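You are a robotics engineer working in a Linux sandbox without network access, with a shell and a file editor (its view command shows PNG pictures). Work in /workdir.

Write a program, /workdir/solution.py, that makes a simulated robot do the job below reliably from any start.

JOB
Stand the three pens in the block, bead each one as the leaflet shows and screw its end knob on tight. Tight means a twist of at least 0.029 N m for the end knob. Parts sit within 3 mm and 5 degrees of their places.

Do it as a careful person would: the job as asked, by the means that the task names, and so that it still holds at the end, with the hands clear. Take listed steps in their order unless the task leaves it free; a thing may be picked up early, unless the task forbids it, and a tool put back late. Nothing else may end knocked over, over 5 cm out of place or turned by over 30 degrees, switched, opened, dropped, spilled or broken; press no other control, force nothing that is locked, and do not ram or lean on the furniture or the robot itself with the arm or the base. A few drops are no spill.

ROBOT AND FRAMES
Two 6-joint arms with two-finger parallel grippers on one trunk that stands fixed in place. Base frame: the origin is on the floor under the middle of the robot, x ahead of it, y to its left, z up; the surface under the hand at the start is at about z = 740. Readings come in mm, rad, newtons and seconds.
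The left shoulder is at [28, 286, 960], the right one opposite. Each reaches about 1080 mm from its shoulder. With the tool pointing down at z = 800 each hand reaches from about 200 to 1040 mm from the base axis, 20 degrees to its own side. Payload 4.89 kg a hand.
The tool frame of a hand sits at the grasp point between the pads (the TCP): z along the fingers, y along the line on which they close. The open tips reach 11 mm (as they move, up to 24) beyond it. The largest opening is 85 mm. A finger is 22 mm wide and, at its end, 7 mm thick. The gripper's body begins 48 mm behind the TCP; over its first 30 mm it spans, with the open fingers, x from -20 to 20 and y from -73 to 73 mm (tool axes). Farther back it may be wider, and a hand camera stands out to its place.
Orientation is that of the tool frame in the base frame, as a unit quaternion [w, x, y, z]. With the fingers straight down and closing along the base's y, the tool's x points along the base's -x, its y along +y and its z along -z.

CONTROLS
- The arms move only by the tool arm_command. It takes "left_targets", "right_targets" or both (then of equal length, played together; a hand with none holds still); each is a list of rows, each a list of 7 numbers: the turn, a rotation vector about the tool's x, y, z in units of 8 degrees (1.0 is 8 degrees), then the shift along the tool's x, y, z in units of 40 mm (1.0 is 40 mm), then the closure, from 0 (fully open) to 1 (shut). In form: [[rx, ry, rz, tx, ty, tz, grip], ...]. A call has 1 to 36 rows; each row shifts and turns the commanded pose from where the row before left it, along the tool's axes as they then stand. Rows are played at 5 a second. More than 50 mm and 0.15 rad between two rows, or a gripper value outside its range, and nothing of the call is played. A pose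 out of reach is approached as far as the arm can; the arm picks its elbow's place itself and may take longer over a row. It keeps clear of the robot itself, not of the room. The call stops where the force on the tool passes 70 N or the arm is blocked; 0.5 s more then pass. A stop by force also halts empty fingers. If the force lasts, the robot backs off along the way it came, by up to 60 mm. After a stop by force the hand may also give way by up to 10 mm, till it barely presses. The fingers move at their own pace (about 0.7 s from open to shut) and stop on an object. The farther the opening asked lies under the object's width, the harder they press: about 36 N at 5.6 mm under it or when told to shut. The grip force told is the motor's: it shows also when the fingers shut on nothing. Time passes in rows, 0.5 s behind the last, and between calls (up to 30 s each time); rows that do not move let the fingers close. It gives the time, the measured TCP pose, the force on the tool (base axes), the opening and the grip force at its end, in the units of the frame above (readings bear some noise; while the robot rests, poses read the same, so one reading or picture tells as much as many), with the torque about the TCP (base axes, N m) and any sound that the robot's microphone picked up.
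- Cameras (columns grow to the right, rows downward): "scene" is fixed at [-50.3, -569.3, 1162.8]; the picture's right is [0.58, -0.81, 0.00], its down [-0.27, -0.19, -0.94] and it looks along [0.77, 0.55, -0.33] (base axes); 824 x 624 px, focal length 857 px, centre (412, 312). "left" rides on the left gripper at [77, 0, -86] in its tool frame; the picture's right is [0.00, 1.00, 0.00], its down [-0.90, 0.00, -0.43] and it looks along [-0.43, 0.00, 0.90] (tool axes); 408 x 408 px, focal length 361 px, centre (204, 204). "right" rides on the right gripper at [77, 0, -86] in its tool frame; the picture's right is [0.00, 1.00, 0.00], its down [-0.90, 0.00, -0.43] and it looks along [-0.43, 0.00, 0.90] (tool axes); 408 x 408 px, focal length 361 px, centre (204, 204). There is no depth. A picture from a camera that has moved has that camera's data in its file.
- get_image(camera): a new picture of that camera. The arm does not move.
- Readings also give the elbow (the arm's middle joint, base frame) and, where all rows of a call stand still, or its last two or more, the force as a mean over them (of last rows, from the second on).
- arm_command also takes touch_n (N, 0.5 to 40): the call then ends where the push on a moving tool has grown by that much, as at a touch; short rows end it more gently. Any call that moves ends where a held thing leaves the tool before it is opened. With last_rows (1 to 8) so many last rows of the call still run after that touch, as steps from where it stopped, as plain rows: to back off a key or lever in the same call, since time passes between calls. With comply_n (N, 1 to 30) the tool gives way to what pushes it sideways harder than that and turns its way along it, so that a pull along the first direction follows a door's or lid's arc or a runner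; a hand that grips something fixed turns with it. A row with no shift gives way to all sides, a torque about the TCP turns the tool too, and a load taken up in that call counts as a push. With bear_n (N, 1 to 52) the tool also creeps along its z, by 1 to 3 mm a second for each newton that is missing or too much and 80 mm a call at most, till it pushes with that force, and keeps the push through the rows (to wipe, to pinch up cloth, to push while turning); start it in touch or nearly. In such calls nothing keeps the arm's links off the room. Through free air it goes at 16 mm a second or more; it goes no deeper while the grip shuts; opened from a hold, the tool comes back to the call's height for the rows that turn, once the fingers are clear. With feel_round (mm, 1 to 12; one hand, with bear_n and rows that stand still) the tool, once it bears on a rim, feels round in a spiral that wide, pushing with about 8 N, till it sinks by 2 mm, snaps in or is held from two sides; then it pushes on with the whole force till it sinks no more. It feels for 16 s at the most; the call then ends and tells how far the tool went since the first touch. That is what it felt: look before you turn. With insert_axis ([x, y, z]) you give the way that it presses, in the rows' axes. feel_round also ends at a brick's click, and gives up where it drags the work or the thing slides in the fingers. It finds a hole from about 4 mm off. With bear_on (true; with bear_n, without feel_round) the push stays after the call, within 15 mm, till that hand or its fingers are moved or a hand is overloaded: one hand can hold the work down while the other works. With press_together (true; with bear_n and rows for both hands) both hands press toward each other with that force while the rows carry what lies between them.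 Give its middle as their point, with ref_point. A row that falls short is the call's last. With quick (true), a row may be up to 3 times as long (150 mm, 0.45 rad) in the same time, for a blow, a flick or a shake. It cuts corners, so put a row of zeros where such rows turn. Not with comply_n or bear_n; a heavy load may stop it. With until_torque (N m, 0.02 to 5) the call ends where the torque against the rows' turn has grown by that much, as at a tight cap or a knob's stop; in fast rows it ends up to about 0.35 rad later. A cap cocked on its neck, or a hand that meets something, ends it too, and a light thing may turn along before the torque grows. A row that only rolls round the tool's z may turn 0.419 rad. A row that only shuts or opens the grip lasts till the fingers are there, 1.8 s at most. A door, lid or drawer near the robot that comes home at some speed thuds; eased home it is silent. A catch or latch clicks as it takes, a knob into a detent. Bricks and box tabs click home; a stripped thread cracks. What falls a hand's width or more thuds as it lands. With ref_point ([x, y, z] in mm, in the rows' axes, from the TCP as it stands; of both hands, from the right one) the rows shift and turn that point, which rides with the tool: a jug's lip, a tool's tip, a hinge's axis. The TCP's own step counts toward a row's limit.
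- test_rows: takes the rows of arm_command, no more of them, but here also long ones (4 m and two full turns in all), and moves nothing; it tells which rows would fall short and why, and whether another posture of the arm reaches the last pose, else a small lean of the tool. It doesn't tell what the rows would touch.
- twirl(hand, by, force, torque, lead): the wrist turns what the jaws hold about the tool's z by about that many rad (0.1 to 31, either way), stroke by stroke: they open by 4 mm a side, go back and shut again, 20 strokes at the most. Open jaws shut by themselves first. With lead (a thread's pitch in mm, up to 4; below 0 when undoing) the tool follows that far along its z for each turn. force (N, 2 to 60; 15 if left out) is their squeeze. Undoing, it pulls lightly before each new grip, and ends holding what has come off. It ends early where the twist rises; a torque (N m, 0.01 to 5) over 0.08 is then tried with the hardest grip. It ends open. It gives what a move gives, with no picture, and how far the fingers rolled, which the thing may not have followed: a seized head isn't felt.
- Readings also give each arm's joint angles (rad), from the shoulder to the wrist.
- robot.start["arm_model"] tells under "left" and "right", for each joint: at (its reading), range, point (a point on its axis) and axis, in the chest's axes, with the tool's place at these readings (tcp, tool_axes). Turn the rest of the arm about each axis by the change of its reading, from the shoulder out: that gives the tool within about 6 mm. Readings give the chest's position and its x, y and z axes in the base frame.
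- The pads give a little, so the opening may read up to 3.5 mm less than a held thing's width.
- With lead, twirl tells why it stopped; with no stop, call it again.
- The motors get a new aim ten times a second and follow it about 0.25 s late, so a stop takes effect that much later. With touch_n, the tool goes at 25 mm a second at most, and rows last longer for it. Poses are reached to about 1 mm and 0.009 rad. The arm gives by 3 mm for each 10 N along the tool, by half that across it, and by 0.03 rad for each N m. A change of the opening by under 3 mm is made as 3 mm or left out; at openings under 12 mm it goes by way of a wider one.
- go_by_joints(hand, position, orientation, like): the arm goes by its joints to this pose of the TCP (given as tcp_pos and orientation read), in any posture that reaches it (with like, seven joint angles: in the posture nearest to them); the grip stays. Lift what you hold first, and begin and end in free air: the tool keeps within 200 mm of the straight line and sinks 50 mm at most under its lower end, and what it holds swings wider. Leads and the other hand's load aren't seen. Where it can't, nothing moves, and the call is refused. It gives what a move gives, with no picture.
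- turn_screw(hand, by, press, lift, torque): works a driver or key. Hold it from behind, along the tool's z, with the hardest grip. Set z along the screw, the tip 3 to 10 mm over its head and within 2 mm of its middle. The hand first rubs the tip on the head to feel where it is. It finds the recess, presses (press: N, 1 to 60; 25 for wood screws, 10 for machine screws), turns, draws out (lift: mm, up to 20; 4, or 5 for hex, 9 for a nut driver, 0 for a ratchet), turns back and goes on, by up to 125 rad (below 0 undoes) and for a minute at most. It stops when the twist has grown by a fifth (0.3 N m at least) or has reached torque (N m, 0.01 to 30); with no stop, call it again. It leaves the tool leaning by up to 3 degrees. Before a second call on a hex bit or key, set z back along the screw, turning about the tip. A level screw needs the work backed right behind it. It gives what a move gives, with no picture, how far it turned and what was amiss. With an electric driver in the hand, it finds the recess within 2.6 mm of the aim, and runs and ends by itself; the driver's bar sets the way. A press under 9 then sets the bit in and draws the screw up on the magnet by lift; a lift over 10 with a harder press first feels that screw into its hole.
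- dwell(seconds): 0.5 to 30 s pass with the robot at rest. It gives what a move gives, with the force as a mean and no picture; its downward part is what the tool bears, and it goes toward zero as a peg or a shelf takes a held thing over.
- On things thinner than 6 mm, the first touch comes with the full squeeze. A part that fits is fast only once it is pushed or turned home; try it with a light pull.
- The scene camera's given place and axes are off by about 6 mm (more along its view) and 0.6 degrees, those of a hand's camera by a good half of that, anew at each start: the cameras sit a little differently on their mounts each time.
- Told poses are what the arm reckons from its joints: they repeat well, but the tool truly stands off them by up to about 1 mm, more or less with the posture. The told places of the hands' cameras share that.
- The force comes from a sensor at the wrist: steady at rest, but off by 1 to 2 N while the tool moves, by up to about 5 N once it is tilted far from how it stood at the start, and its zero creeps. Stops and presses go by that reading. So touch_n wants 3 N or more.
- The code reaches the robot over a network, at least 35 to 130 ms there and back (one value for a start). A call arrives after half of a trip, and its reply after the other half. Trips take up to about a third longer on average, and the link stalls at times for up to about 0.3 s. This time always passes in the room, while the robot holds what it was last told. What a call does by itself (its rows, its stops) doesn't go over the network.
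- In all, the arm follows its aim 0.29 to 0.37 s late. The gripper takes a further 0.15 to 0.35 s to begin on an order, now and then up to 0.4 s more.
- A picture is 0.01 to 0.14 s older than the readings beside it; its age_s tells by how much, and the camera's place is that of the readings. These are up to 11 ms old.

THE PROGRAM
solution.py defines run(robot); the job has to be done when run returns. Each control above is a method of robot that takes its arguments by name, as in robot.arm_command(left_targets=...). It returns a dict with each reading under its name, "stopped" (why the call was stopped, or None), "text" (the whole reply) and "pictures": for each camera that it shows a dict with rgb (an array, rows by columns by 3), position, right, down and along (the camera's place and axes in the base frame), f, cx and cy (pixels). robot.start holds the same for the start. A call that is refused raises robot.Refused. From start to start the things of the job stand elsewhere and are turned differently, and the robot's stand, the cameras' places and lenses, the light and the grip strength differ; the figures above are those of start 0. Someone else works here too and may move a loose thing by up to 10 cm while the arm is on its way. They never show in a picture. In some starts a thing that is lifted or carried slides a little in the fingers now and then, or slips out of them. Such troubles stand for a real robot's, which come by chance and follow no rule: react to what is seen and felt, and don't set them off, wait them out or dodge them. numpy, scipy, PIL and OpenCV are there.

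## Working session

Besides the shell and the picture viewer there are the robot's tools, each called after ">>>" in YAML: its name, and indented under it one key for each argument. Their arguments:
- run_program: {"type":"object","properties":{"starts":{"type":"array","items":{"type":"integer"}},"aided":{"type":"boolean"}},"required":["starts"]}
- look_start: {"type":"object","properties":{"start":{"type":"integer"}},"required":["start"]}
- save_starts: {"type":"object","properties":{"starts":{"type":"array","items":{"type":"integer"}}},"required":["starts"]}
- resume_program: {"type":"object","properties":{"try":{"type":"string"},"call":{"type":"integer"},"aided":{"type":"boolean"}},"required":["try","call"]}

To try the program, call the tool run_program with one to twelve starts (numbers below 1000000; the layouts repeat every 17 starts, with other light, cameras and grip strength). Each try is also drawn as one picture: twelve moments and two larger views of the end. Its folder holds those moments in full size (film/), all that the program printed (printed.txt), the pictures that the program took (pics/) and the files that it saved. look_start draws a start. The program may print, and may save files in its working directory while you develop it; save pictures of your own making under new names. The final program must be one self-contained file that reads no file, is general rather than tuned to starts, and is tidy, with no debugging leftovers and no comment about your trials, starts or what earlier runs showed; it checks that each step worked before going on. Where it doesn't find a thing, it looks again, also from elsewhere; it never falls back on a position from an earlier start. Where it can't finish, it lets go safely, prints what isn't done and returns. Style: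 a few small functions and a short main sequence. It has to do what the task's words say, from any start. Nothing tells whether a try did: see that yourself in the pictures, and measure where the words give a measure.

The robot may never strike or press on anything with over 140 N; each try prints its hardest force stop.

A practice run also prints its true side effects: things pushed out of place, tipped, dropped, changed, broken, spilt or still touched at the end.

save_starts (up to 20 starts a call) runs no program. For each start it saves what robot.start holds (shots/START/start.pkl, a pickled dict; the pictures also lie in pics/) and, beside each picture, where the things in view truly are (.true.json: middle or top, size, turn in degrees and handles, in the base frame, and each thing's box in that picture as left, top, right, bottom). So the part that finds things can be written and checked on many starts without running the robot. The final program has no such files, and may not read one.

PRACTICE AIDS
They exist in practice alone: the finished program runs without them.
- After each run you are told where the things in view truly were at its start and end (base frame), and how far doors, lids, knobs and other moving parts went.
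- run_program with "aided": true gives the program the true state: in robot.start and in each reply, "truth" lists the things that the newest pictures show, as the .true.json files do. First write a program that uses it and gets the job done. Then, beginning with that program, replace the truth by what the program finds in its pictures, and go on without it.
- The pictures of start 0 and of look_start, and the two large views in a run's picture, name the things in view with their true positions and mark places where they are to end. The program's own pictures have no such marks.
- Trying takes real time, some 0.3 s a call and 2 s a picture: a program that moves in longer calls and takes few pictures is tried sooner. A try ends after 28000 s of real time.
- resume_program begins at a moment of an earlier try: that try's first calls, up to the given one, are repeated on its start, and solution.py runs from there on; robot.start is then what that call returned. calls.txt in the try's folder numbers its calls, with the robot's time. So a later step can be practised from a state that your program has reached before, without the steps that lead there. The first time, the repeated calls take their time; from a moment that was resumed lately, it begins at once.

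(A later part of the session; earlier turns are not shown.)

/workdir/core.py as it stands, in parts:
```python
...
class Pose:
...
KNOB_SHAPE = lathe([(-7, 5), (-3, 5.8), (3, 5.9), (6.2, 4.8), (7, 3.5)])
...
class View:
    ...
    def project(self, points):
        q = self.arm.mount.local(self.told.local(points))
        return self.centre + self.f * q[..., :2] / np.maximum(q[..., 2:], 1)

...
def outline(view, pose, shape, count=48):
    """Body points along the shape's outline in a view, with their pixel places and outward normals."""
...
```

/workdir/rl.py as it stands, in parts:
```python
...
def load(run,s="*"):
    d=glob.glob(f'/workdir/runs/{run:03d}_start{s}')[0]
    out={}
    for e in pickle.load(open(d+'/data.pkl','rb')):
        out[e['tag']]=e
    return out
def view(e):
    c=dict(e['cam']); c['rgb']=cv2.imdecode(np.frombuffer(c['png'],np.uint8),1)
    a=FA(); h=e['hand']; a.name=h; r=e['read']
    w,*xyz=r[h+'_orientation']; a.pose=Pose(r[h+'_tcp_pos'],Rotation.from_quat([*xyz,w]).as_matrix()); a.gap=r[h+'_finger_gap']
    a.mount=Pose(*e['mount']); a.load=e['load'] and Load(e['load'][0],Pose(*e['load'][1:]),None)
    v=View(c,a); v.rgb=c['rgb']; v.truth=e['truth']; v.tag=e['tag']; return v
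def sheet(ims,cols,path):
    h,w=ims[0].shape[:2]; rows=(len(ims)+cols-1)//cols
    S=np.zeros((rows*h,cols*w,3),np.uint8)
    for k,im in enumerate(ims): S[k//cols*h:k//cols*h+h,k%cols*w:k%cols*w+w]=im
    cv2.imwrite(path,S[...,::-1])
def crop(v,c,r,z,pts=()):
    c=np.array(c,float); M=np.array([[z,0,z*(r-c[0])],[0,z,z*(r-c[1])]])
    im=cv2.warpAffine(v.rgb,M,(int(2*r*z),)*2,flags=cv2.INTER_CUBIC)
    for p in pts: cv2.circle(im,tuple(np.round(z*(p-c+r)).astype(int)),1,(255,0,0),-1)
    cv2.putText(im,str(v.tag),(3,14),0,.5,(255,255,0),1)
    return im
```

View /workdir/runs/024_start15/film.png

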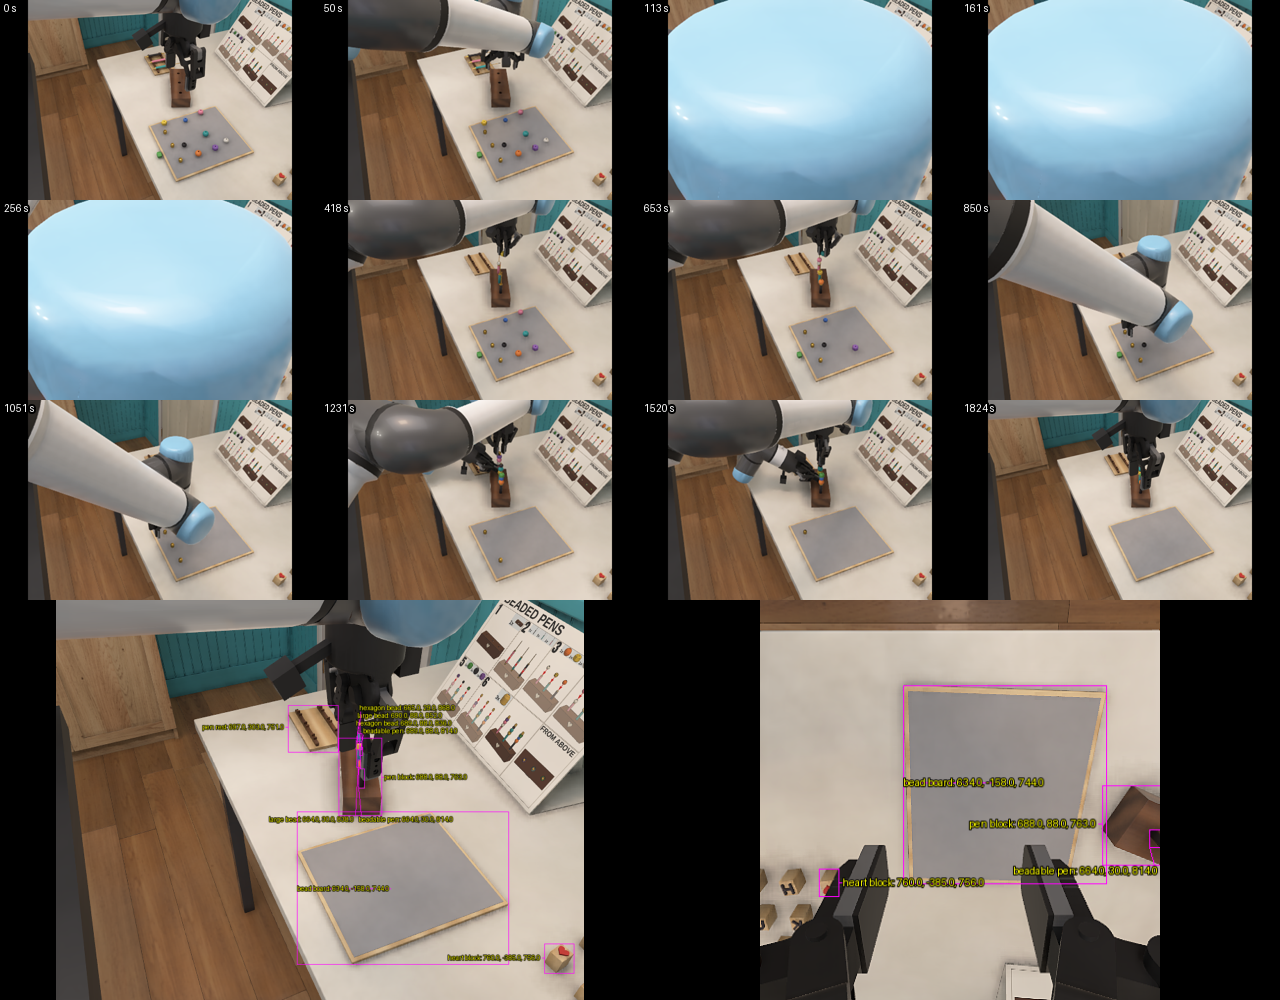

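```bash
cd /workdir && cat > t9.py <<'E'
import rl,sys
from core import *
D=rl.load(24,38); ims=[]
for t in (224,225,226,227,228,229,233,234,235):
    v=rl.view(D[t]); p=Pose((679,15,884))
    ims.append(rl.crop(v,v.project(p.p),50,4,outline(v,p,KNOB_SHAPE,16)[1]))
rl.sheet(ims,3,'v/a.png')
E
python t9.py; grep -h "measure_part P(\[[0-9.]*, [-0-9.]*, 88" runs/02[24]_*/log.txt | awk '{print $6,$8,$12,$13,$14}' | sed 's/sl//;s/d\[//;s/[],]//g' | awk '$1>8 || $5>1.5 || $5<-1.5'; grep -A22 "thread_part  black brass" runs/024_start30/log.txt | cut -c1-160 | head -50
```

```text
0.7 q0.73 -0.9 0.1 -1.6
0.2 q0.65 -1.0 0.1 -2.0
0.3 q0.57 0.6 -0.5 1.6
0.3 q0.48 0.4 -1.1 1.9
0.2 q0.52 0.6 -1.2 1.6
157.6 q0.46 -0.3 -2.2 -0.5
153.1 q0.50 1.6 -1.7 3.6
159.8 q0.43 1.0 -0.9 3.1
0.6 q0.64 0.3 0.3 -2.0
[767 t1787 pic215] thread_part  black brass
  [pic218] shows brass 3 True q0.83
  [pic218] measure_part P([418.3, -144.7, 755.1] sl0.4 b179) q0.86 true end knob d[-0.7, -0.7, 0.1] T0
[774 t1807 pic218] take  R brass P([418.3, -144.7, 755.1] sl0.4 b179) P([418.3, -144.7, 773.6] sl180.0 b0)
  [pic219] shows brass 1 True q0.89
  [pic220] HELD end knob off[0.2, 0.5, -41.9] T1 exp0 gap9.2
  [pic221] HELD end knob off[0.4, -0.5, -42.0] T1 exp0 gap9.2
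  [pic222] HELD end knob off[0.1, 0.4, -42.2] T1 exp0 gap9.2
  [pic222] measure_block P([588.2, 69.4, 787.8] sl0.0 b0) q0.27
  [pic222] slippage 3.000
  [786 pic222] !check_grip: the brass part has slid in the fingers q0.00
Mishap: the brass part has slid in the fingers
[786 t1834 pic222] withdraw 
[787 t1836 pic222] set_down  R R
    <790> r [416.9, -303.2, 771.5] F[0.6, 0.1, 0.4] Tz0.01 g9.2 j-0.007 13 (right force on the tool changed by as much as was asked;
  [pic225] measure_block P([588.2, 69.4, 787.8] sl0.0 b0) q0.31
  [pic225] shows brass 3 False q0.15
  [804 pic225] !measure_part: the brass part is not where it seemed to be q0.21
[804 t1873 pic225] survey 
  [pic233] find_mat P([524.0, -216.0, 748.0] sl0.0 b0)
  [pic233] trace_block P([588.2, 69.4, 787.8] sl0.0 b0)
  [pic236] measure_block P([588.2, 69.4, 787.8] sl0.0 b0) q0.41
[834 t1929 pic236] thread_part  black brass
  [pic239] shows brass 3 True q0.50
  [pic239] measure_part P([402.8, -297.3, 754.7] sl90.3 b152) q0.62 true end knob d[-0.2, -1.3, 0.7] T90
[842 t1951 pic239] take  R brass P([402.8, -297.3, 754.7] sl90.3 b152) P([408.6, -298.7, 774.3] sl180.0 b0)
  [pic240] shows brass 1 True q0.55
[848 t1964 pic240] set_down  R R
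    <851> r [423.3, -303.4, 774.5] F[-0.1, -0.2, -0.3] Tz0.01 g12.0 j-0.002 12 (right force on the tool changed by as much as was asked;
  [pic243] shows brass 3 True q0.56
  [pic243] measure_part P([417.5, -303.0, 755.0] sl90.4 b-1) q0.64 true end knob d[0.5, -1.0, 1.0] T90
[861 t1993 pic243] take  R brass P([417.5, -303.0, 755.0] sl90.4 b-1) P([422.6, -306.1, 774.6] sl180.0 b0)
  [pic244] shows brass 1 True q0.62
[867 t2004 pic244] set_down  R R
    <870> r [430.7, -303.7, 772.7] F[0.2, 1.1, -1.3] Tz0.17 g12.4 j0.002 9 (right force on the tool changed by as much as was asked; 
  [pic247] shows brass 3 True q0.44
  [pic247] measure_part P([406.8, -301.7, 755.0] sl89.6 b178) q0.55 true end knob d[-2.2, -0.7, 1.0] T90
[880 t2037 pic247] take  R brass P([406.8, -301.7, 755.0] sl89.6 b178) P([409.8, -301.8, 774.7] sl180.0 b0)
  [pic248] shows brass 1 True q0.58
[886 t2050 pic248] set_down  R R
    <889> r [420.6, -302.8, 774.3] F[-0.1, 0.0, -0.7] Tz0.02 g12.0 j0.0 12 (right force on the tool changed by as much as was asked;
  [pic251] shows brass 3 True q0.53
  [pic251] measure_part P([417.7, -304.1, 755.0] sl75.7 b-4) q0.61 true end knob d[-1.3, -1.1, 1.0] T90
[899 t2078 pic251] take  R brass P([417.7, -304.1, 755.0] sl75.7 b-4) P([422.7, -307.4, 774.3] sl180.0 b0)
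  [pic252] shows brass 1 True q0.66
```

View /workdir/v/a.png

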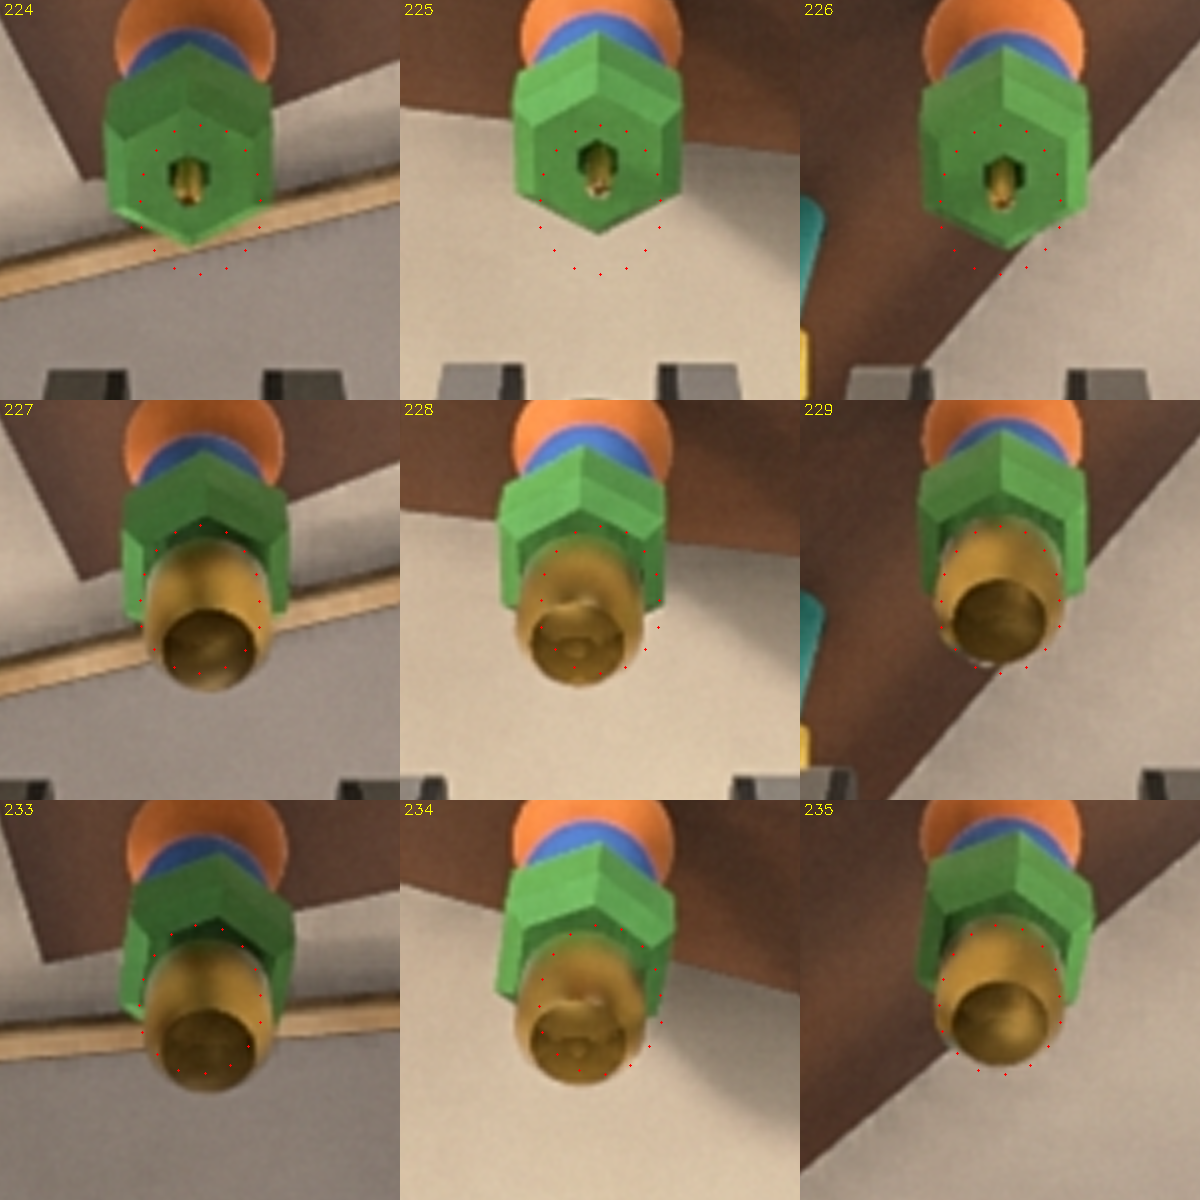

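```bash
cd /workdir && wc -l src/*.py && cat src/a_base.py src/b_view.py
```

```text
  123 src/a_base.py
  130 src/b_view.py
  325 src/c_find.py
  323 src/d_arm.py
  465 src/e_job.py
 1366 total
"""Stand three beadable pens in their block, bead them as the leaflet shows, screw the end knobs tight.

Lengths are in mm and angles in degrees, in the base frame unless said otherwise.
"""
from collections import namedtuple
from contextlib import contextmanager, suppress
from itertools import combinations, product

import cv2
import numpy as np
from scipy.optimize import least_squares
from scipy.spatial.transform import Rotation

# The leaflet: the pens from left to right as seen from the heart, their beads from the bottom up.
LEAFLET = {"pink": ("white", "pink", "purple"),
           "teal": ("yellow", "teal", "black"),
           "black": ("orange", "blue", "green")}
KNOB = "brass"
TIGHT = .029                                     # N m

# Colours as log ratios to a grey ground: lightness, red over green, yellow over blue.
COLOURS = {"white": (.15, 0, .02), "black": (-1., 0, -.03), "blue": (-.35, -.37, -.66),
           "pink": (-.05, .43, .03), "teal": (-.35, -.76, -.39), "orange": (-.3, .48, .77),
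           "yellow": (-.1, .115, .85), "green": (-.35, -.5, .26), "purple": (-.25, .26, -.36),
           "brass": (-.35, .18, .7), "walnut": (-.83, .22, .24)}

X, Y, UP = np.eye(3)
TABLE, MAT_TOP, BLOCK_TOP = 740., 748., 787.
BLOCK_SIZE, MAT_SIZE = np.array([190., 71., 47.]), np.array([270., 230., 9.5])
HOLES = np.outer([-1, 0, 1], 62 * X)
DEPTH = 40.
SEAT = BLOCK_TOP - DEPTH
BARREL, PEN_GRASP, COLLAR, PEN_LENGTH = (14., 80.), 54., 82., 135.    # from the pen's tip


class Trouble(Exception):
    """A step did not come out as it should."""


# ---------------------------------------------------------------- geometry

def unit(v):
    return v / np.maximum(np.linalg.norm(v, axis=-1, keepdims=True), 1e-9)


def turn(degrees):
    """The rotation matrix of a rotation vector."""
    return cv2.Rodrigues(np.radians(np.asarray(degrees, float)))[0]


def rotation_vector(axes):
    return Rotation.from_matrix(axes).as_rotvec(degrees=True)


def level(heading):
    """Level unit vectors with these headings."""
    a = np.radians(heading)
    return np.stack([np.cos(a), np.sin(a), 0 * a], -1)


def bearing(v):
    return np.degrees(np.arctan2(v[1], v[0]))


def slant(v):
    """The angle between a unit vector and the vertical."""
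    return np.degrees(np.arccos(np.clip(v[2], -1, 1)))


def leaning(heading, tilt):
    """The rotation that leans the vertical by tilt toward heading."""
    return turn(tilt * level(heading + 90.))


class Pose:
    def __init__(self, p, axes=np.eye(3)):
        self.p, self.axes = np.array(p, float), axes
        self.x, self.y, self.z = axes.T

    def __call__(self, points):
        return self.p + points @ self.axes.T

    def local(self, points):
        return (points - self.p) @ self.axes

    def moved(self, shift, rotation=(0, 0, 0)):
        return Pose(self.p + shift, turn(rotation) @ self.axes)

    def __matmul__(self, other):
        return Pose(self(other.p), self.axes @ other.axes)

    def inverse(self):
        return Pose(self.local(np.zeros(3)), self.axes.T)


class Shape:
    """A convex body, given by its corners. It is narrowest along its y."""

    def __init__(self, points):
        self.points = points
        _, self.width, self.height = np.ptp(points, axis=0)


def lathe(profile, sides=24):
    """A body from (height, radius) pairs about its z."""
    return Shape(np.vstack([z * UP + r * level(np.arange(sides) * 360 / sides) for z, r in profile]))


def ball(radius, height):
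    top = np.arcsin(height / 2 / radius)
    return lathe([(radius * np.sin(a), radius * np.cos(a)) for a in np.linspace(-top, top, 11)])


SMALL, LARGE = ball(7.9, 14), ball(9.9, 18)
HEXAGON = lathe([(-7, 7), (-4, 10), (4, 10), (7, 7)], 6)
KNOB_SHAPE = lathe([(-7, 5), (-3, 5.8), (3, 5.9), (6.2, 4.8), (7, 3.5)])
SHAPES = {"white": SMALL, "black": SMALL, "blue": SMALL, "pink": LARGE, "teal": LARGE, "orange": LARGE,
          "yellow": HEXAGON, "green": HEXAGON, "purple": HEXAGON, KNOB: KNOB_SHAPE}
BLOCK_SHAPE = Shape(BLOCK_SIZE * list(product((-.5, .5), (-.5, .5), (-1, 0))))
BARREL_SHAPE = lathe([(BARREL[0], 5), (BARREL[1], 5)])
CONE_SHAPE = lathe([(0, .8), (BARREL[0], 4.6)])
ROD_RADIUS = 1.1
ROD_SHAPE = lathe([(COLLAR + 4, ROD_RADIUS), (PEN_LENGTH, ROD_RADIUS)])


# ---------------------------------------------------------------- pictures

def finger_points(opening):
    """Points on the outside of the finger at +y, in the tool frame."""
    inner = opening / 2
    drop = 57 - np.sqrt(57 ** 2 - (inner - 5) ** 2)
    depth, half_x, outer = np.array([(-48, 20, 55 - .6 * inner), (-22, 15, 31), (0, 11.5, 18),
                                     (17, 11, 14), (18, 11, 8), (24, 11, 7)]).T
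    rim = np.array([(x, y) for x in np.linspace(-1, 1, 7) for y in np.linspace(0, 1, 4) if abs(x) == 1 or y in (0, 1)])
    return np.vstack([np.c_[rim[:, 0] * np.interp(z, depth, half_x), inner + rim[:, 1] * np.interp(z, depth, outer),
                            np.full(len(rim), z - drop)] for z in (24, 21, 17, 12, 6, 0, -7, -14, -22, -30, -39, -48)])


def opponent(rgb):
    r, g, b = np.moveaxis(rgb, -1, 0)
    return np.stack([(r + g + b) / 3, r - g, (r + g) / 2 - b], -1)


class View:
    """A hand camera's picture in log colours. Its arm's mount is the camera's true pose in the told one."""

    def __init__(self, picture, arm):
        self.arm, self.tool = arm, arm.pose
        self.told = Pose(picture["position"], np.array([picture["right"], picture["down"], picture["along"]]).T)
        self.f, self.centre = picture["f"], np.array([picture["cx"], picture["cy"]]) - .5
        rgb = cv2.GaussianBlur(picture["rgb"].astype("f"), (0, 0), .6) + 12
        self.free = np.ones(rgb.shape[:2], "f")
        for side in (1, -1):
            finger = self.project(self.tool(finger_points(arm.gap) * [1, side, 1]))
            cv2.fillConvexPoly(self.free, cv2.convexHull(finger.astype("i")), 0)
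        self.free = cv2.erode(self.free, np.ones((13, 13)))
        ground = rgb[self.free > 0][::7]
        light, a, b = opponent(np.log(ground)).T
        grey = (np.hypot(a, b) < .4) & (light >= np.quantile(light, .9) - .7)
        rgb /= np.median(ground[grey] if grey.any() else ground, 0)
        self.image, self.linear = opponent(np.log(rgb)), opponent(rgb)

    @property
    def eye(self):
        return self.told(self.arm.mount.p)

    def project(self, points):
        q = self.arm.mount.local(self.told.local(points))
        return self.centre + self.f * q[..., :2] / np.maximum(q[..., 2:], 1)

    def read(self, pixels, image=None):
        """The image's values at these pixel places, zero outside it."""
        image = self.image if image is None else image
        count = pixels.size // 2
        table = np.zeros((count // 256 + 1, 256, 2), "f")
        table.reshape(-1, 2)[:count] = pixels.reshape(-1, 2)
        values = cv2.remap(image, table, None, cv2.INTER_LINEAR).reshape((-1,) + image.shape[2:])
        return values[:count].reshape(pixels.shape[:-1] + image.shape[2:])

    def colours(self, points):
        return self.read(self.project(points))

    def shows(self, points):
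        return self.read(self.project(points), self.free) > .99


def likeness(values, colour):
    """How well these log colours agree with a named colour, from 0 to 1."""
    light, *chroma = COLOURS[colour]
    strength = float(np.hypot(*chroma))
    u, v = np.float32(chroma) / strength
    dl, da, db = np.moveaxis(values - np.float32(COLOURS[colour]), -1, 0)
    if colour == "black":
        dl = np.maximum(dl, 0)
    return np.exp(-.5 * ((dl / (.3 if strength < .1 else .6)) ** 2 + ((da * u + db * v) / (.12 + .2 * strength)) ** 2
                         + ((db * u - da * v) / .1) ** 2))


def contrast(a, b):
    """The difference of two log colours; lightness counts for less, since shadows change it."""
    d = (a - b) ** 2
    return np.sqrt(.25 * d[..., 0] + d[..., 1] + d[..., 2])


def outline(view, pose, shape, count=48):
    """Body points along the shape's outline in a view, with their pixel places and outward normals."""
    pixels = view.project(pose(shape.points))
    order = cv2.convexHull(pixels.astype("f"), returnPoints=False)[:, 0]
    start, end = order, np.roll(order, -1)
    sides = pixels[end] - pixels[start]
    along = np.r_[0, np.cumsum(np.linalg.norm(sides, axis=1))]
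    place = np.interp((np.arange(count) + .5) * along[-1] / count, along, np.arange(len(along)))
    k, share = place.astype(int), place[:, None] % 1
    points = (1 - share) * shape.points[start[k]] + share * shape.points[end[k]]
    return points, view.project(pose(points)), unit(sides[k][:, ::-1] * [1, -1])


def edges(view, pixels, normals, colour, reach):
    """How far along each normal the colour ends, and a weight for each of these edges."""
    steps = np.arange(-reach - 2, reach + 2.01, .5)
    lines = pixels[:, None] + steps[:, None] * normals[:, None]
    like, values = likeness(view.read(lines), colour), view.read(lines, view.linear)
    gate = np.minimum(2 * like[:, :-8] + .02, 1) * np.minimum(1.7 - 1.5 * like[:, 8:], 1)
    strength = contrast(values[:, 5:-3], values[:, 3:-5]) * gate
    steps = steps[4:-4]
    best = (strength * np.exp(-.5 * (steps / reach) ** 2)).argmax(1)
    near = strength ** 3 * (abs(steps - steps[best, None]) < 1.1) + 1e-18
    peak = strength.max(1)
    weight = np.minimum(peak / max(np.median(peak), .01), 1)
    return near @ steps / near.sum(1), weight * (view.read(pixels, view.free) > .99)


def fit_outline(views, pose, pieces, slack, reaches=(7, 4, 3, 2, 2), axes=np.eye(3)):
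    """Move a body of (shape, colour) pieces until their outlines lie on those colours' edges in all views.

    slack is how far it is expected to shift along and turn about each of the axes.
    Returns the pose and the share of the outline that found an edge.
    """
    moves = np.kron(np.eye(2), axes.T) * np.array(slack)[:, None]
    for reach in reaches:
        rows, found = [], []
        for view, (shape, colour) in product(views, pieces):
            points, pixels, normals = outline(view, pose, shape)
            probes = [view.project(pose.moved(d[:3], d[3:])(points)) for d in moves / 20]
            rows.append(np.einsum("knd,nd->nk", probes - pixels, normals) * 20)
            found.append(edges(view, pixels, normals, colour, reach))
        slope, (offset, weight) = np.vstack(rows), np.hstack(found)
        step = np.zeros(6)
        for spread in (reach, reach / 2, .7, .5):
            w = weight / (1 + ((offset - slope @ step) / spread) ** 2)
            step = np.linalg.solve(slope.T * w @ slope + np.eye(6), slope.T * w @ offset)
        pose = pose.moved(*(step @ moves).reshape(2, 3))
    return pose, np.mean((weight > .15) * np.exp(-.5 * ((offset - slope @ step) / .6) ** 2))
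```

```bash
cd /workdir && cat src/c_find.py
```

```text
def grid(xs, ys, z=0.):
    x, y = np.meshgrid(xs, ys, indexing="ij")
    return np.stack([x, y, np.full(x.shape, z)], -1)


# ---------------------------------------------------------------- finding things on the table

CELL = 2.
PLAN = grid(np.arange(300, 1000, CELL), np.arange(-520, 520, CELL))


def mosaic(views, height):
    """The plane at this height seen from above, each place from the view that faces it best."""
    points = PLAN + height * UP
    facing = np.array([view.shows(points) * unit(view.eye - points)[..., 2] for view in views])
    best = facing.argmax(0)
    return sum(view.colours(points) * ((best == k) & (facing[k] > 0))[..., None] for k, view in enumerate(views))


def nearness(points, place, spread):
    """A weight that falls from 1 as the points lie farther from a place on the table."""
    return 1 / (1 + np.sum((points - place)[..., :2] ** 2, -1) / spread ** 2)


def shifted(image, offset):
    return np.roll(image, tuple(-np.round(offset[:2] / CELL).astype(int)), (0, 1))


def best_match(score, headings, height):
    """The pose at which score(axes), a map over the plan, is highest, and that score."""
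    peaks = []
    for heading in headings:
        values = score(turn(heading * UP))
        peaks.append((values.max(), values.argmax(), heading))
    value, cell, heading = max(peaks)
    return Pose(PLAN.reshape(-1, 3)[cell] + height * UP, turn(heading * UP)), value


def find_block(views):
    """The middle of the block's top: three dark holes in a row, each ringed by walnut."""
    plan = mosaic(views, BLOCK_TOP)
    light, wood = cv2.blur(plan[..., 0], (3, 3)), likeness(cv2.blur(plan, (3, 3)), "walnut")
    ring = 11 * level(np.arange(0, 360, 45))
    dark = np.min([shifted(light, d) for d in ring], 0) - light
    holes = cv2.blur(np.sqrt(np.clip(dark, 0, 1.2) * np.mean([shifted(wood, d) for d in ring], 0)), (3, 3))
    block, score = best_match(lambda axes: np.prod([shifted(holes, axes @ d) for d in HOLES], 0),
                              np.arange(0, 180, 2), BLOCK_TOP)
    if score < .2:
        raise Trouble("the block is not in sight")
    return block


def trace_block(views, last):
    """The block's rough pose, from a slab of walnut near its last place; pens may hide its holes."""
    wood = cv2.blur(likeness(mosaic(views, BLOCK_TOP), "walnut"), (3, 3))
    near = np.linalg.norm((PLAN - last.p)[..., :2], axis=-1) < 120

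    def score(axes):
        *top, left, right = (sum(shifted(wood, axes @ (x, y, 0)) for x in np.linspace(-90, 90, 10))
                             for y in (-31, -12, 12, 31, -52, 52))
        return near * (sum(top) / 4 - np.maximum(left, right))
    block, _ = best_match(score, bearing(last.x) + np.arange(-60, 61, 2), BLOCK_TOP)
    return block if abs(block(HOLES) - last(HOLES)).max() > 12 else last


def measure_block(views, rough):
    """The block's pose from its outline in close views, where these show clearly that it has shifted."""
    block, quality = fit_outline(views, rough, [(BLOCK_SHAPE, "walnut")], (5, 5, 0, 0, 0, 3), (25, 15, 10, 7, 4, 3, 2))
    return block if quality > .2 and abs(block(HOLES) - rough(HOLES)).max() > 1.2 else rough


def hole_pixel(view, place):
    """Where the middle of an empty hole near this place is in the picture, or None."""
    patch = grid(*2 * [np.arange(-10, 10.1, .25)])
    ring = level(np.arange(0, 360, 15))
    light = cv2.blur(view.colours(place + patch)[..., 0], (25, 25))
    place = place + patch.reshape(-1, 3)[light.argmin()]
    for _ in range(4):
        wood = np.median(view.colours(place + 8.5 * ring)[:, 0])
        dark = np.clip((.7 - np.exp(view.colours(place + patch)[..., 0] - wood)) / .2, 0, 1)
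        dark *= np.linalg.norm(patch, axis=-1) < 7
        place = place + np.tensordot(dark, patch, 2) / (dark.sum() + 1e-9)
    if 70 < dark.sum() / 16 < 115 and view.shows(place + 8 * ring).all():
        return view.project(place)


def sight_holes(views, block):
    return [(view, hole, pixel) for view in views for hole in HOLES
            if (pixel := hole_pixel(view, block(hole))) is not None]


def calibrate(arm, views, block):
    """Fit the camera's mount and the block's pose to the holes as they are seen from several sides."""
    seen = sight_holes(views, block)

    def misfit(x):
        arm.mount = Pose(x[:3], turn(x[3:6]))
        pose = block.moved(x[6:9], x[9] * UP)
        return np.concatenate([view.project(pose(hole)) - pixel for view, hole, pixel in seen]
                              + [.2 * x / [2.5, 2.5, 4, .25, .25, .25, 9, 9, 1, 5]])
    x = least_squares(misfit, np.zeros(10), loss="soft_l1", f_scale=.3).x
    if len(seen) < 12 or np.median(abs(misfit(x)[:-10])) > .4:
        arm.mount = Pose((0, 0, 0))
        raise Trouble(f"the {arm.name} camera does not see the block's holes well")
    return block.moved(x[6:9], x[9] * UP)


def heart_side(views, block):
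    """The block's pose turned so that the heart faces its -y, which puts the leaflet's left pen at -x."""
    patch = grid(np.linspace(-5, 5, 5), np.linspace(-4, 4, 5)).reshape(-1, 3)[:, [0, 2, 1]] - [0, 35.5, 22]
    votes = []
    for pose in (block, block.moved(0, 180 * UP)):
        for view in views:
            spots = pose(np.array([patch, patch + 35 * X, patch - 35 * X]))
            if unit(view.eye - spots[0, 0]) @ -pose.y > .2 and view.shows(spots).all():
                heart, *beside = np.median(view.colours(spots)[..., 0], 1)
                votes.append((heart - min(beside) > .25) == (pose is block))
    if len(votes) < 2 or abs(np.mean(votes) - .5) < .2:
        raise Trouble("the block's heart is not in sight")
    return block if np.mean(votes) > .5 else block.moved(0, 180 * UP)


def find_mat(views):
    """The middle of the bead mat's top, from its narrow wooden rim."""
    warmth = mosaic(views, MAT_TOP)[..., 2]
    rim = cv2.blur(np.minimum(cv2.morphologyEx(warmth, cv2.MORPH_TOPHAT, np.ones((6, 6))), .2), (2, 2), anchor=(0, 0))
    marks = [np.array(d) * (MAT_SIZE - 5) / 2 for t in np.linspace(-.9, .9, 9)
             for d in ((t, 1, 0), (t, -1, 0), (1, t, 0), (-1, t, 0))]
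    mat, score = best_match(lambda axes: sum(shifted(rim, axes @ d) for d in marks) / len(marks),
                            np.arange(0, 180, 1.5), MAT_TOP)
    if score < .07:
        raise Trouble("the bead mat is not in sight")
    return mat


def find_barrel(views, colour, height, odds):
    """The likeliest middle of a lying pen's barrel as it appears at this height, with its x along the pen."""
    like = cv2.blur(likeness(mosaic(views, height), colour), (3, 3))

    def score(axes):
        line = sum(shifted(like, axes[:, 0] * t) for t in np.linspace(-28, 28, 8)) / 8
        beside = np.maximum(shifted(line, 13 * axes[:, 1]), shifted(line, -13 * axes[:, 1]))
        return odds * (line - beside - .15 * (shifted(like, 40 * axes[:, 0]) + shifted(like, -40 * axes[:, 0])))
    return best_match(score, np.arange(0, 180, 3), height)[0]


def crossing(eyes, points):
    """The point nearest to the rays from these eyes through these points."""
    across = [np.eye(3) - np.outer(d, d) for d in unit(np.array(points) - eyes)]
    return np.linalg.solve(sum(across), sum(a @ eye for a, eye in zip(across, eyes)))


def pointing(p, z):
    """A pose at p with this z and a level y."""
    return Pose(p, leaning(bearing(z), slant(z)) @ turn(bearing(z) * UP))


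def pen_pieces(colour):
    return [(BARREL_SHAPE, colour), (ROD_SHAPE, KNOB), (CONE_SHAPE, KNOB)]


def sight_pen(views, colour, odds):
    """A lying pen's rough pose (at its tip, z toward the rod) from high views."""
    barrel = find_barrel(views, colour, TABLE + 18, odds)
    rod = np.outer(np.arange(COLLAR + 20, PEN_LENGTH - 5, 2), UP)
    ways = [pointing(barrel.p - np.mean(BARREL) * z, z) for z in (barrel.x, -barrel.x)]

    def shine(pen):
        return sum(np.median([likeness(view.colours(pen(rod + d * Y)), KNOB) for d in range(-6, 7)], 1).max()
                   for view in views if view.shows(pen(rod)).all())
    return max(ways, key=shine)


def measure_pen(views, colour, place):
    """The pose of a pen that lies near this place, from close views."""
    barrels = [find_barrel([view], colour, place[2], nearness(PLAN, place, 100)) for view in views]
    half, middle = np.ptp(BARREL) / 2, np.mean(BARREL)
    a, b = (crossing([view.eye for view in views], [q.p + s * np.sign(q.x @ barrels[0].x) * q.x for q in barrels])
            for s in (-half, half))
    pen = pointing((a + b) / 2 - middle * unit(b - a), unit(b - a))
    pen, _ = fit_outline(views, pen, [(BARREL_SHAPE, colour)], (3, 3, 3, 2, 2, 2), (10, 6, 4))
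    (quality, pen), (other, _) = sorted(
        (fit_outline(views, way, pen_pieces(colour), (3, 3, 3, 2, 2, 2))[::-1]
         for way in (pen, pointing(pen(2 * middle * UP), -pen.z))), key=lambda fit: -fit[0])
    if quality < .45 or other > .85 * quality:
        raise Trouble(f"the {colour} pen is not seen clearly")
    return pointing(pen.p, pen.z)


def barrel_shows(view, pen, colour):
    """Whether the front part of a pen's barrel is seen at this pose."""
    return np.median(likeness(view.colours(pen(np.outer(np.arange(16, 33), UP))), colour)) > .1


def pen_slide(view, pen):
    """How far a held pen has slid toward its tip, from where its barrel meets the brass cone and collar."""
    slides = np.arange(-10, 36, .25)
    heights = np.add.outer(BARREL, [-1, 1]).reshape(4, 1) - slides
    cone, front, back, collar = view.colours(pen(heights[..., None] * UP))[..., 2]
    score = np.convolve(cone - front + collar - back, np.ones(7), "same")
    return slides[score.argmax()]


def roundness(view, points, radius):
    """How well the picture's edges run round each of these points at this radius, from -1 to 1."""
    light = cv2.GaussianBlur(view.image[..., 0], (0, 0), .7)
    dx, dy = (cv2.Sobel(light, -1, *order, scale=1 / 8) for order in ((1, 0), (0, 1)))
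    grain = np.dstack([dx * dx - dy * dy, 2 * dx * dy]) / (dx * dx + dy * dy + .006 ** 2)[..., None]
    headings = np.arange(0, 360, 20)[:, None]
    rim = view.project(points) + radius * view.f / view.told.local(points)[:, 2, None] * level(headings)[..., :2]
    return (view.read(rim, grain) * level(2 * headings)[..., :2]).sum(-1).mean(0)


def blob_scores(view, points):
    """For each kind of part, how much the view looks as if one had its middle at each of these points."""
    middles = view.project(points)
    spokes = view.f / view.told.local(points)[:, 2, None] * level(np.arange(0, 360, 30))[:, None, :2]
    scores = {}
    for shape in set(SHAPES.values()):
        inside, limb, outside = (middles + spokes * (shape.width / 2 + d) for d in (-2.7, -.3, 3.3))
        ground = view.read(outside)
        steps = np.maximum(contrast(view.read(inside), ground), contrast(view.read(limb), ground))
        edge = 1 / np.mean(1 / (.01 + steps), 0)
        for kind in (kind for kind in SHAPES if SHAPES[kind] is shape):
            like = likeness(view.image, kind)
            spill = 0 if kind == "white" else view.read(outside, like).mean(0)
            scores[kind] = edge * (view.read(inside, like).mean(0) * (1 - spill)) ** 2
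    for kind in ("white", "black"):
        scores[kind] *= np.clip(2.5 * roundness(view, points, SMALL.width / 2 - .5) - .6, 0, 1.5)
    return scores


def part_shows(views, kind, pose):
    """Whether the outline and the colour of a part are seen at this pose. White is the table's colour too."""
    fit, quality = fit_outline(views, pose, [(SHAPES[kind], kind)], (.4, .4, .4, 0, 0, 0), (5, 5, 5))
    ring = .3 * SHAPES[kind].width * level(np.arange(0, 360, 30))
    like = min(likeness(view.colours(pose.p + ring @ view.told.axes.T), kind).mean() for view in views)
    return np.linalg.norm(fit.p - pose.p) < 2 and like > .25 and quality > (.42 if kind == "white" else .3)


def spot_parts(views, ground, possible):
    """For each kind of part its likely places as (score, place). ground holds a point for each cell of the plan."""
    points = ground + 7 * UP
    totals, seen = {kind: 0 for kind in SHAPES}, .5
    for view in views:
        shown = (cv2.erode(view.shows(points).astype("B"), np.ones((9, 9))) > 0) & possible
        seen = seen + shown
        for kind, values in blob_scores(view, points[shown]).items():
            score = np.zeros(shown.shape, "f")
            score[shown] = values
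            totals[kind] += (score + cv2.dilate(score, np.ones((3, 3)))) / 2
    places = {}
    for kind, total in totals.items():
        score = total / seen
        peaks = (score == cv2.dilate(score, np.ones((11, 11)))) & (score > .015)
        places[kind] = sorted(zip(score[peaks], points[peaks]), key=lambda found: -found[0])[:6]
    return places


def bore_evidence(views, kind, centre, axes):
    """For each of these axes, how well dark mouths show where that would put the part's bore."""
    ring = level(np.arange(0, 360, 45))
    across = unit(np.cross(axes, (.01, .02, 1)))
    rings = ring[:, :1] * across[:, None] + ring[:, 1:2] * np.cross(axes, across)[:, None]
    evidence = 0
    for view, end in product(views, (-1,) if kind == KNOB else (-1, 1)):
        mouths = centre + end * SHAPES[kind].height / 2 * axes
        facing = np.clip(end * axes @ unit(view.eye - centre) - .1, 0, .5) * 2
        inner, outer = (view.colours(mouths[:, None] + r * rings)[..., 0] for r in (1.1, 3.3))
        evidence += facing * (np.tanh((np.quantile(outer, .3, axis=1) - inner.mean(1)) / .5) - .2)
    return evidence / len(views)


def measure_part(views, kind, place):
    """The pose of a loose bead or knob near this place, its z along the bore, from close views."""
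    shape = SHAPES[kind]
    blob = shape if shape in (SMALL, LARGE) else ball(shape.width / 2 + 1, 13)
    centre = fit_outline(views, Pose(place), [(blob, kind)], (3, 3, 3, 0, 0, 0), (10, 7, 4, 3))[0].p
    spiral = np.arange(6000)
    height = 1 - spiral / 3000
    axes = level(spiral * 137.508) * np.sqrt(1 - height ** 2)[:, None] + np.outer(height, UP)
    bore = axes[bore_evidence(views, kind, centre, axes).argmax()]
    starts = [pointing(centre, bore)]
    if blob is not shape:
        lying = product((90, 129) if kind == KNOB else (90,), range(0, 360 if kind == KNOB else 180, 30))
        starts += [pointing(centre, leaning(heading, tilt) @ UP) for tilt, heading in [(0, 0), *lying]]
    fits = []
    for start, roll in product(starts, (0, 15, 30, 45) if shape is HEXAGON else (0,)):
        slack = (1, 1, 1) + 3 * (0 if blob is shape else 4 if shape is HEXAGON else .7,)
        pose, quality = fit_outline(views, start.moved(0, roll * start.z), [(shape, kind)], slack, (3, 3, 2, 2))
        fits.append((quality + .4 * bore_evidence(views, kind, pose.p, pose.z[None])[0], pose))
    pose = max(fits, key=lambda fit: fit[0])[1]
    if not part_shows(views, kind, pose):
        raise Trouble(f"the {kind} part is not where it seemed to be")
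    if kind != KNOB and pose.z[2] < 0:
        pose = pose.moved(0, 180 * pose.x)
    return pose


def measure_rod(views, seat, covered):
    """The pose of the pen that stands at this seat, from the rod above the height that beads cover."""
    def shine(points):
        sides = [[likeness(view.colours(points + d * view.told.x), KNOB) for d in (0, -2.6, 2.6)] for view in views]
        return np.mean([middle - (left + right) / 2 for middle, left, right in sides], 0)
    axes = unit(grid(*2 * [np.arange(-8, 8.1, .4)], PEN_LENGTH).reshape(-1, 3))
    bare = np.linspace(max(covered + 2, PEN_LENGTH - 25), PEN_LENGTH - 1, 8)
    axis = axes[shine(seat + axes[:, None] * bare[:, None]).mean(1).argmax()]
    rod = lathe([(covered, ROD_RADIUS), (PEN_LENGTH, ROD_RADIUS)])
    pen, quality = fit_outline(views, pointing(seat, axis), [(rod, KNOB)], (.3, .3, .7, .4, .4, 0), (3, 2, 2))
    within, beyond = (shine(pen(np.outer(heights, UP))).mean() for heights in (bare, PEN_LENGTH + np.arange(7, 12)))
    if quality < .3 or within < .1 or beyond > .6 * within:
        raise Trouble("no pen is seen seated in the hole")
    return pen


def slippage(view, shape, pose):
    """How far a held part's outline is from where it was taken."""
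    shifts, scores = np.arange(-9, 9.1, .2), []
    for shift in shifts:
        _, pixels, normals = outline(view, pose.moved(shift * view.tool.x), shape)
        steps = contrast(view.read(pixels - 1.5 * normals), view.read(pixels + 1.5 * normals))
        scores.append(np.sum(np.minimum(steps, .4) * (view.read(pixels, view.free) > .99)))
    return shifts[np.argmax(scores)]
```

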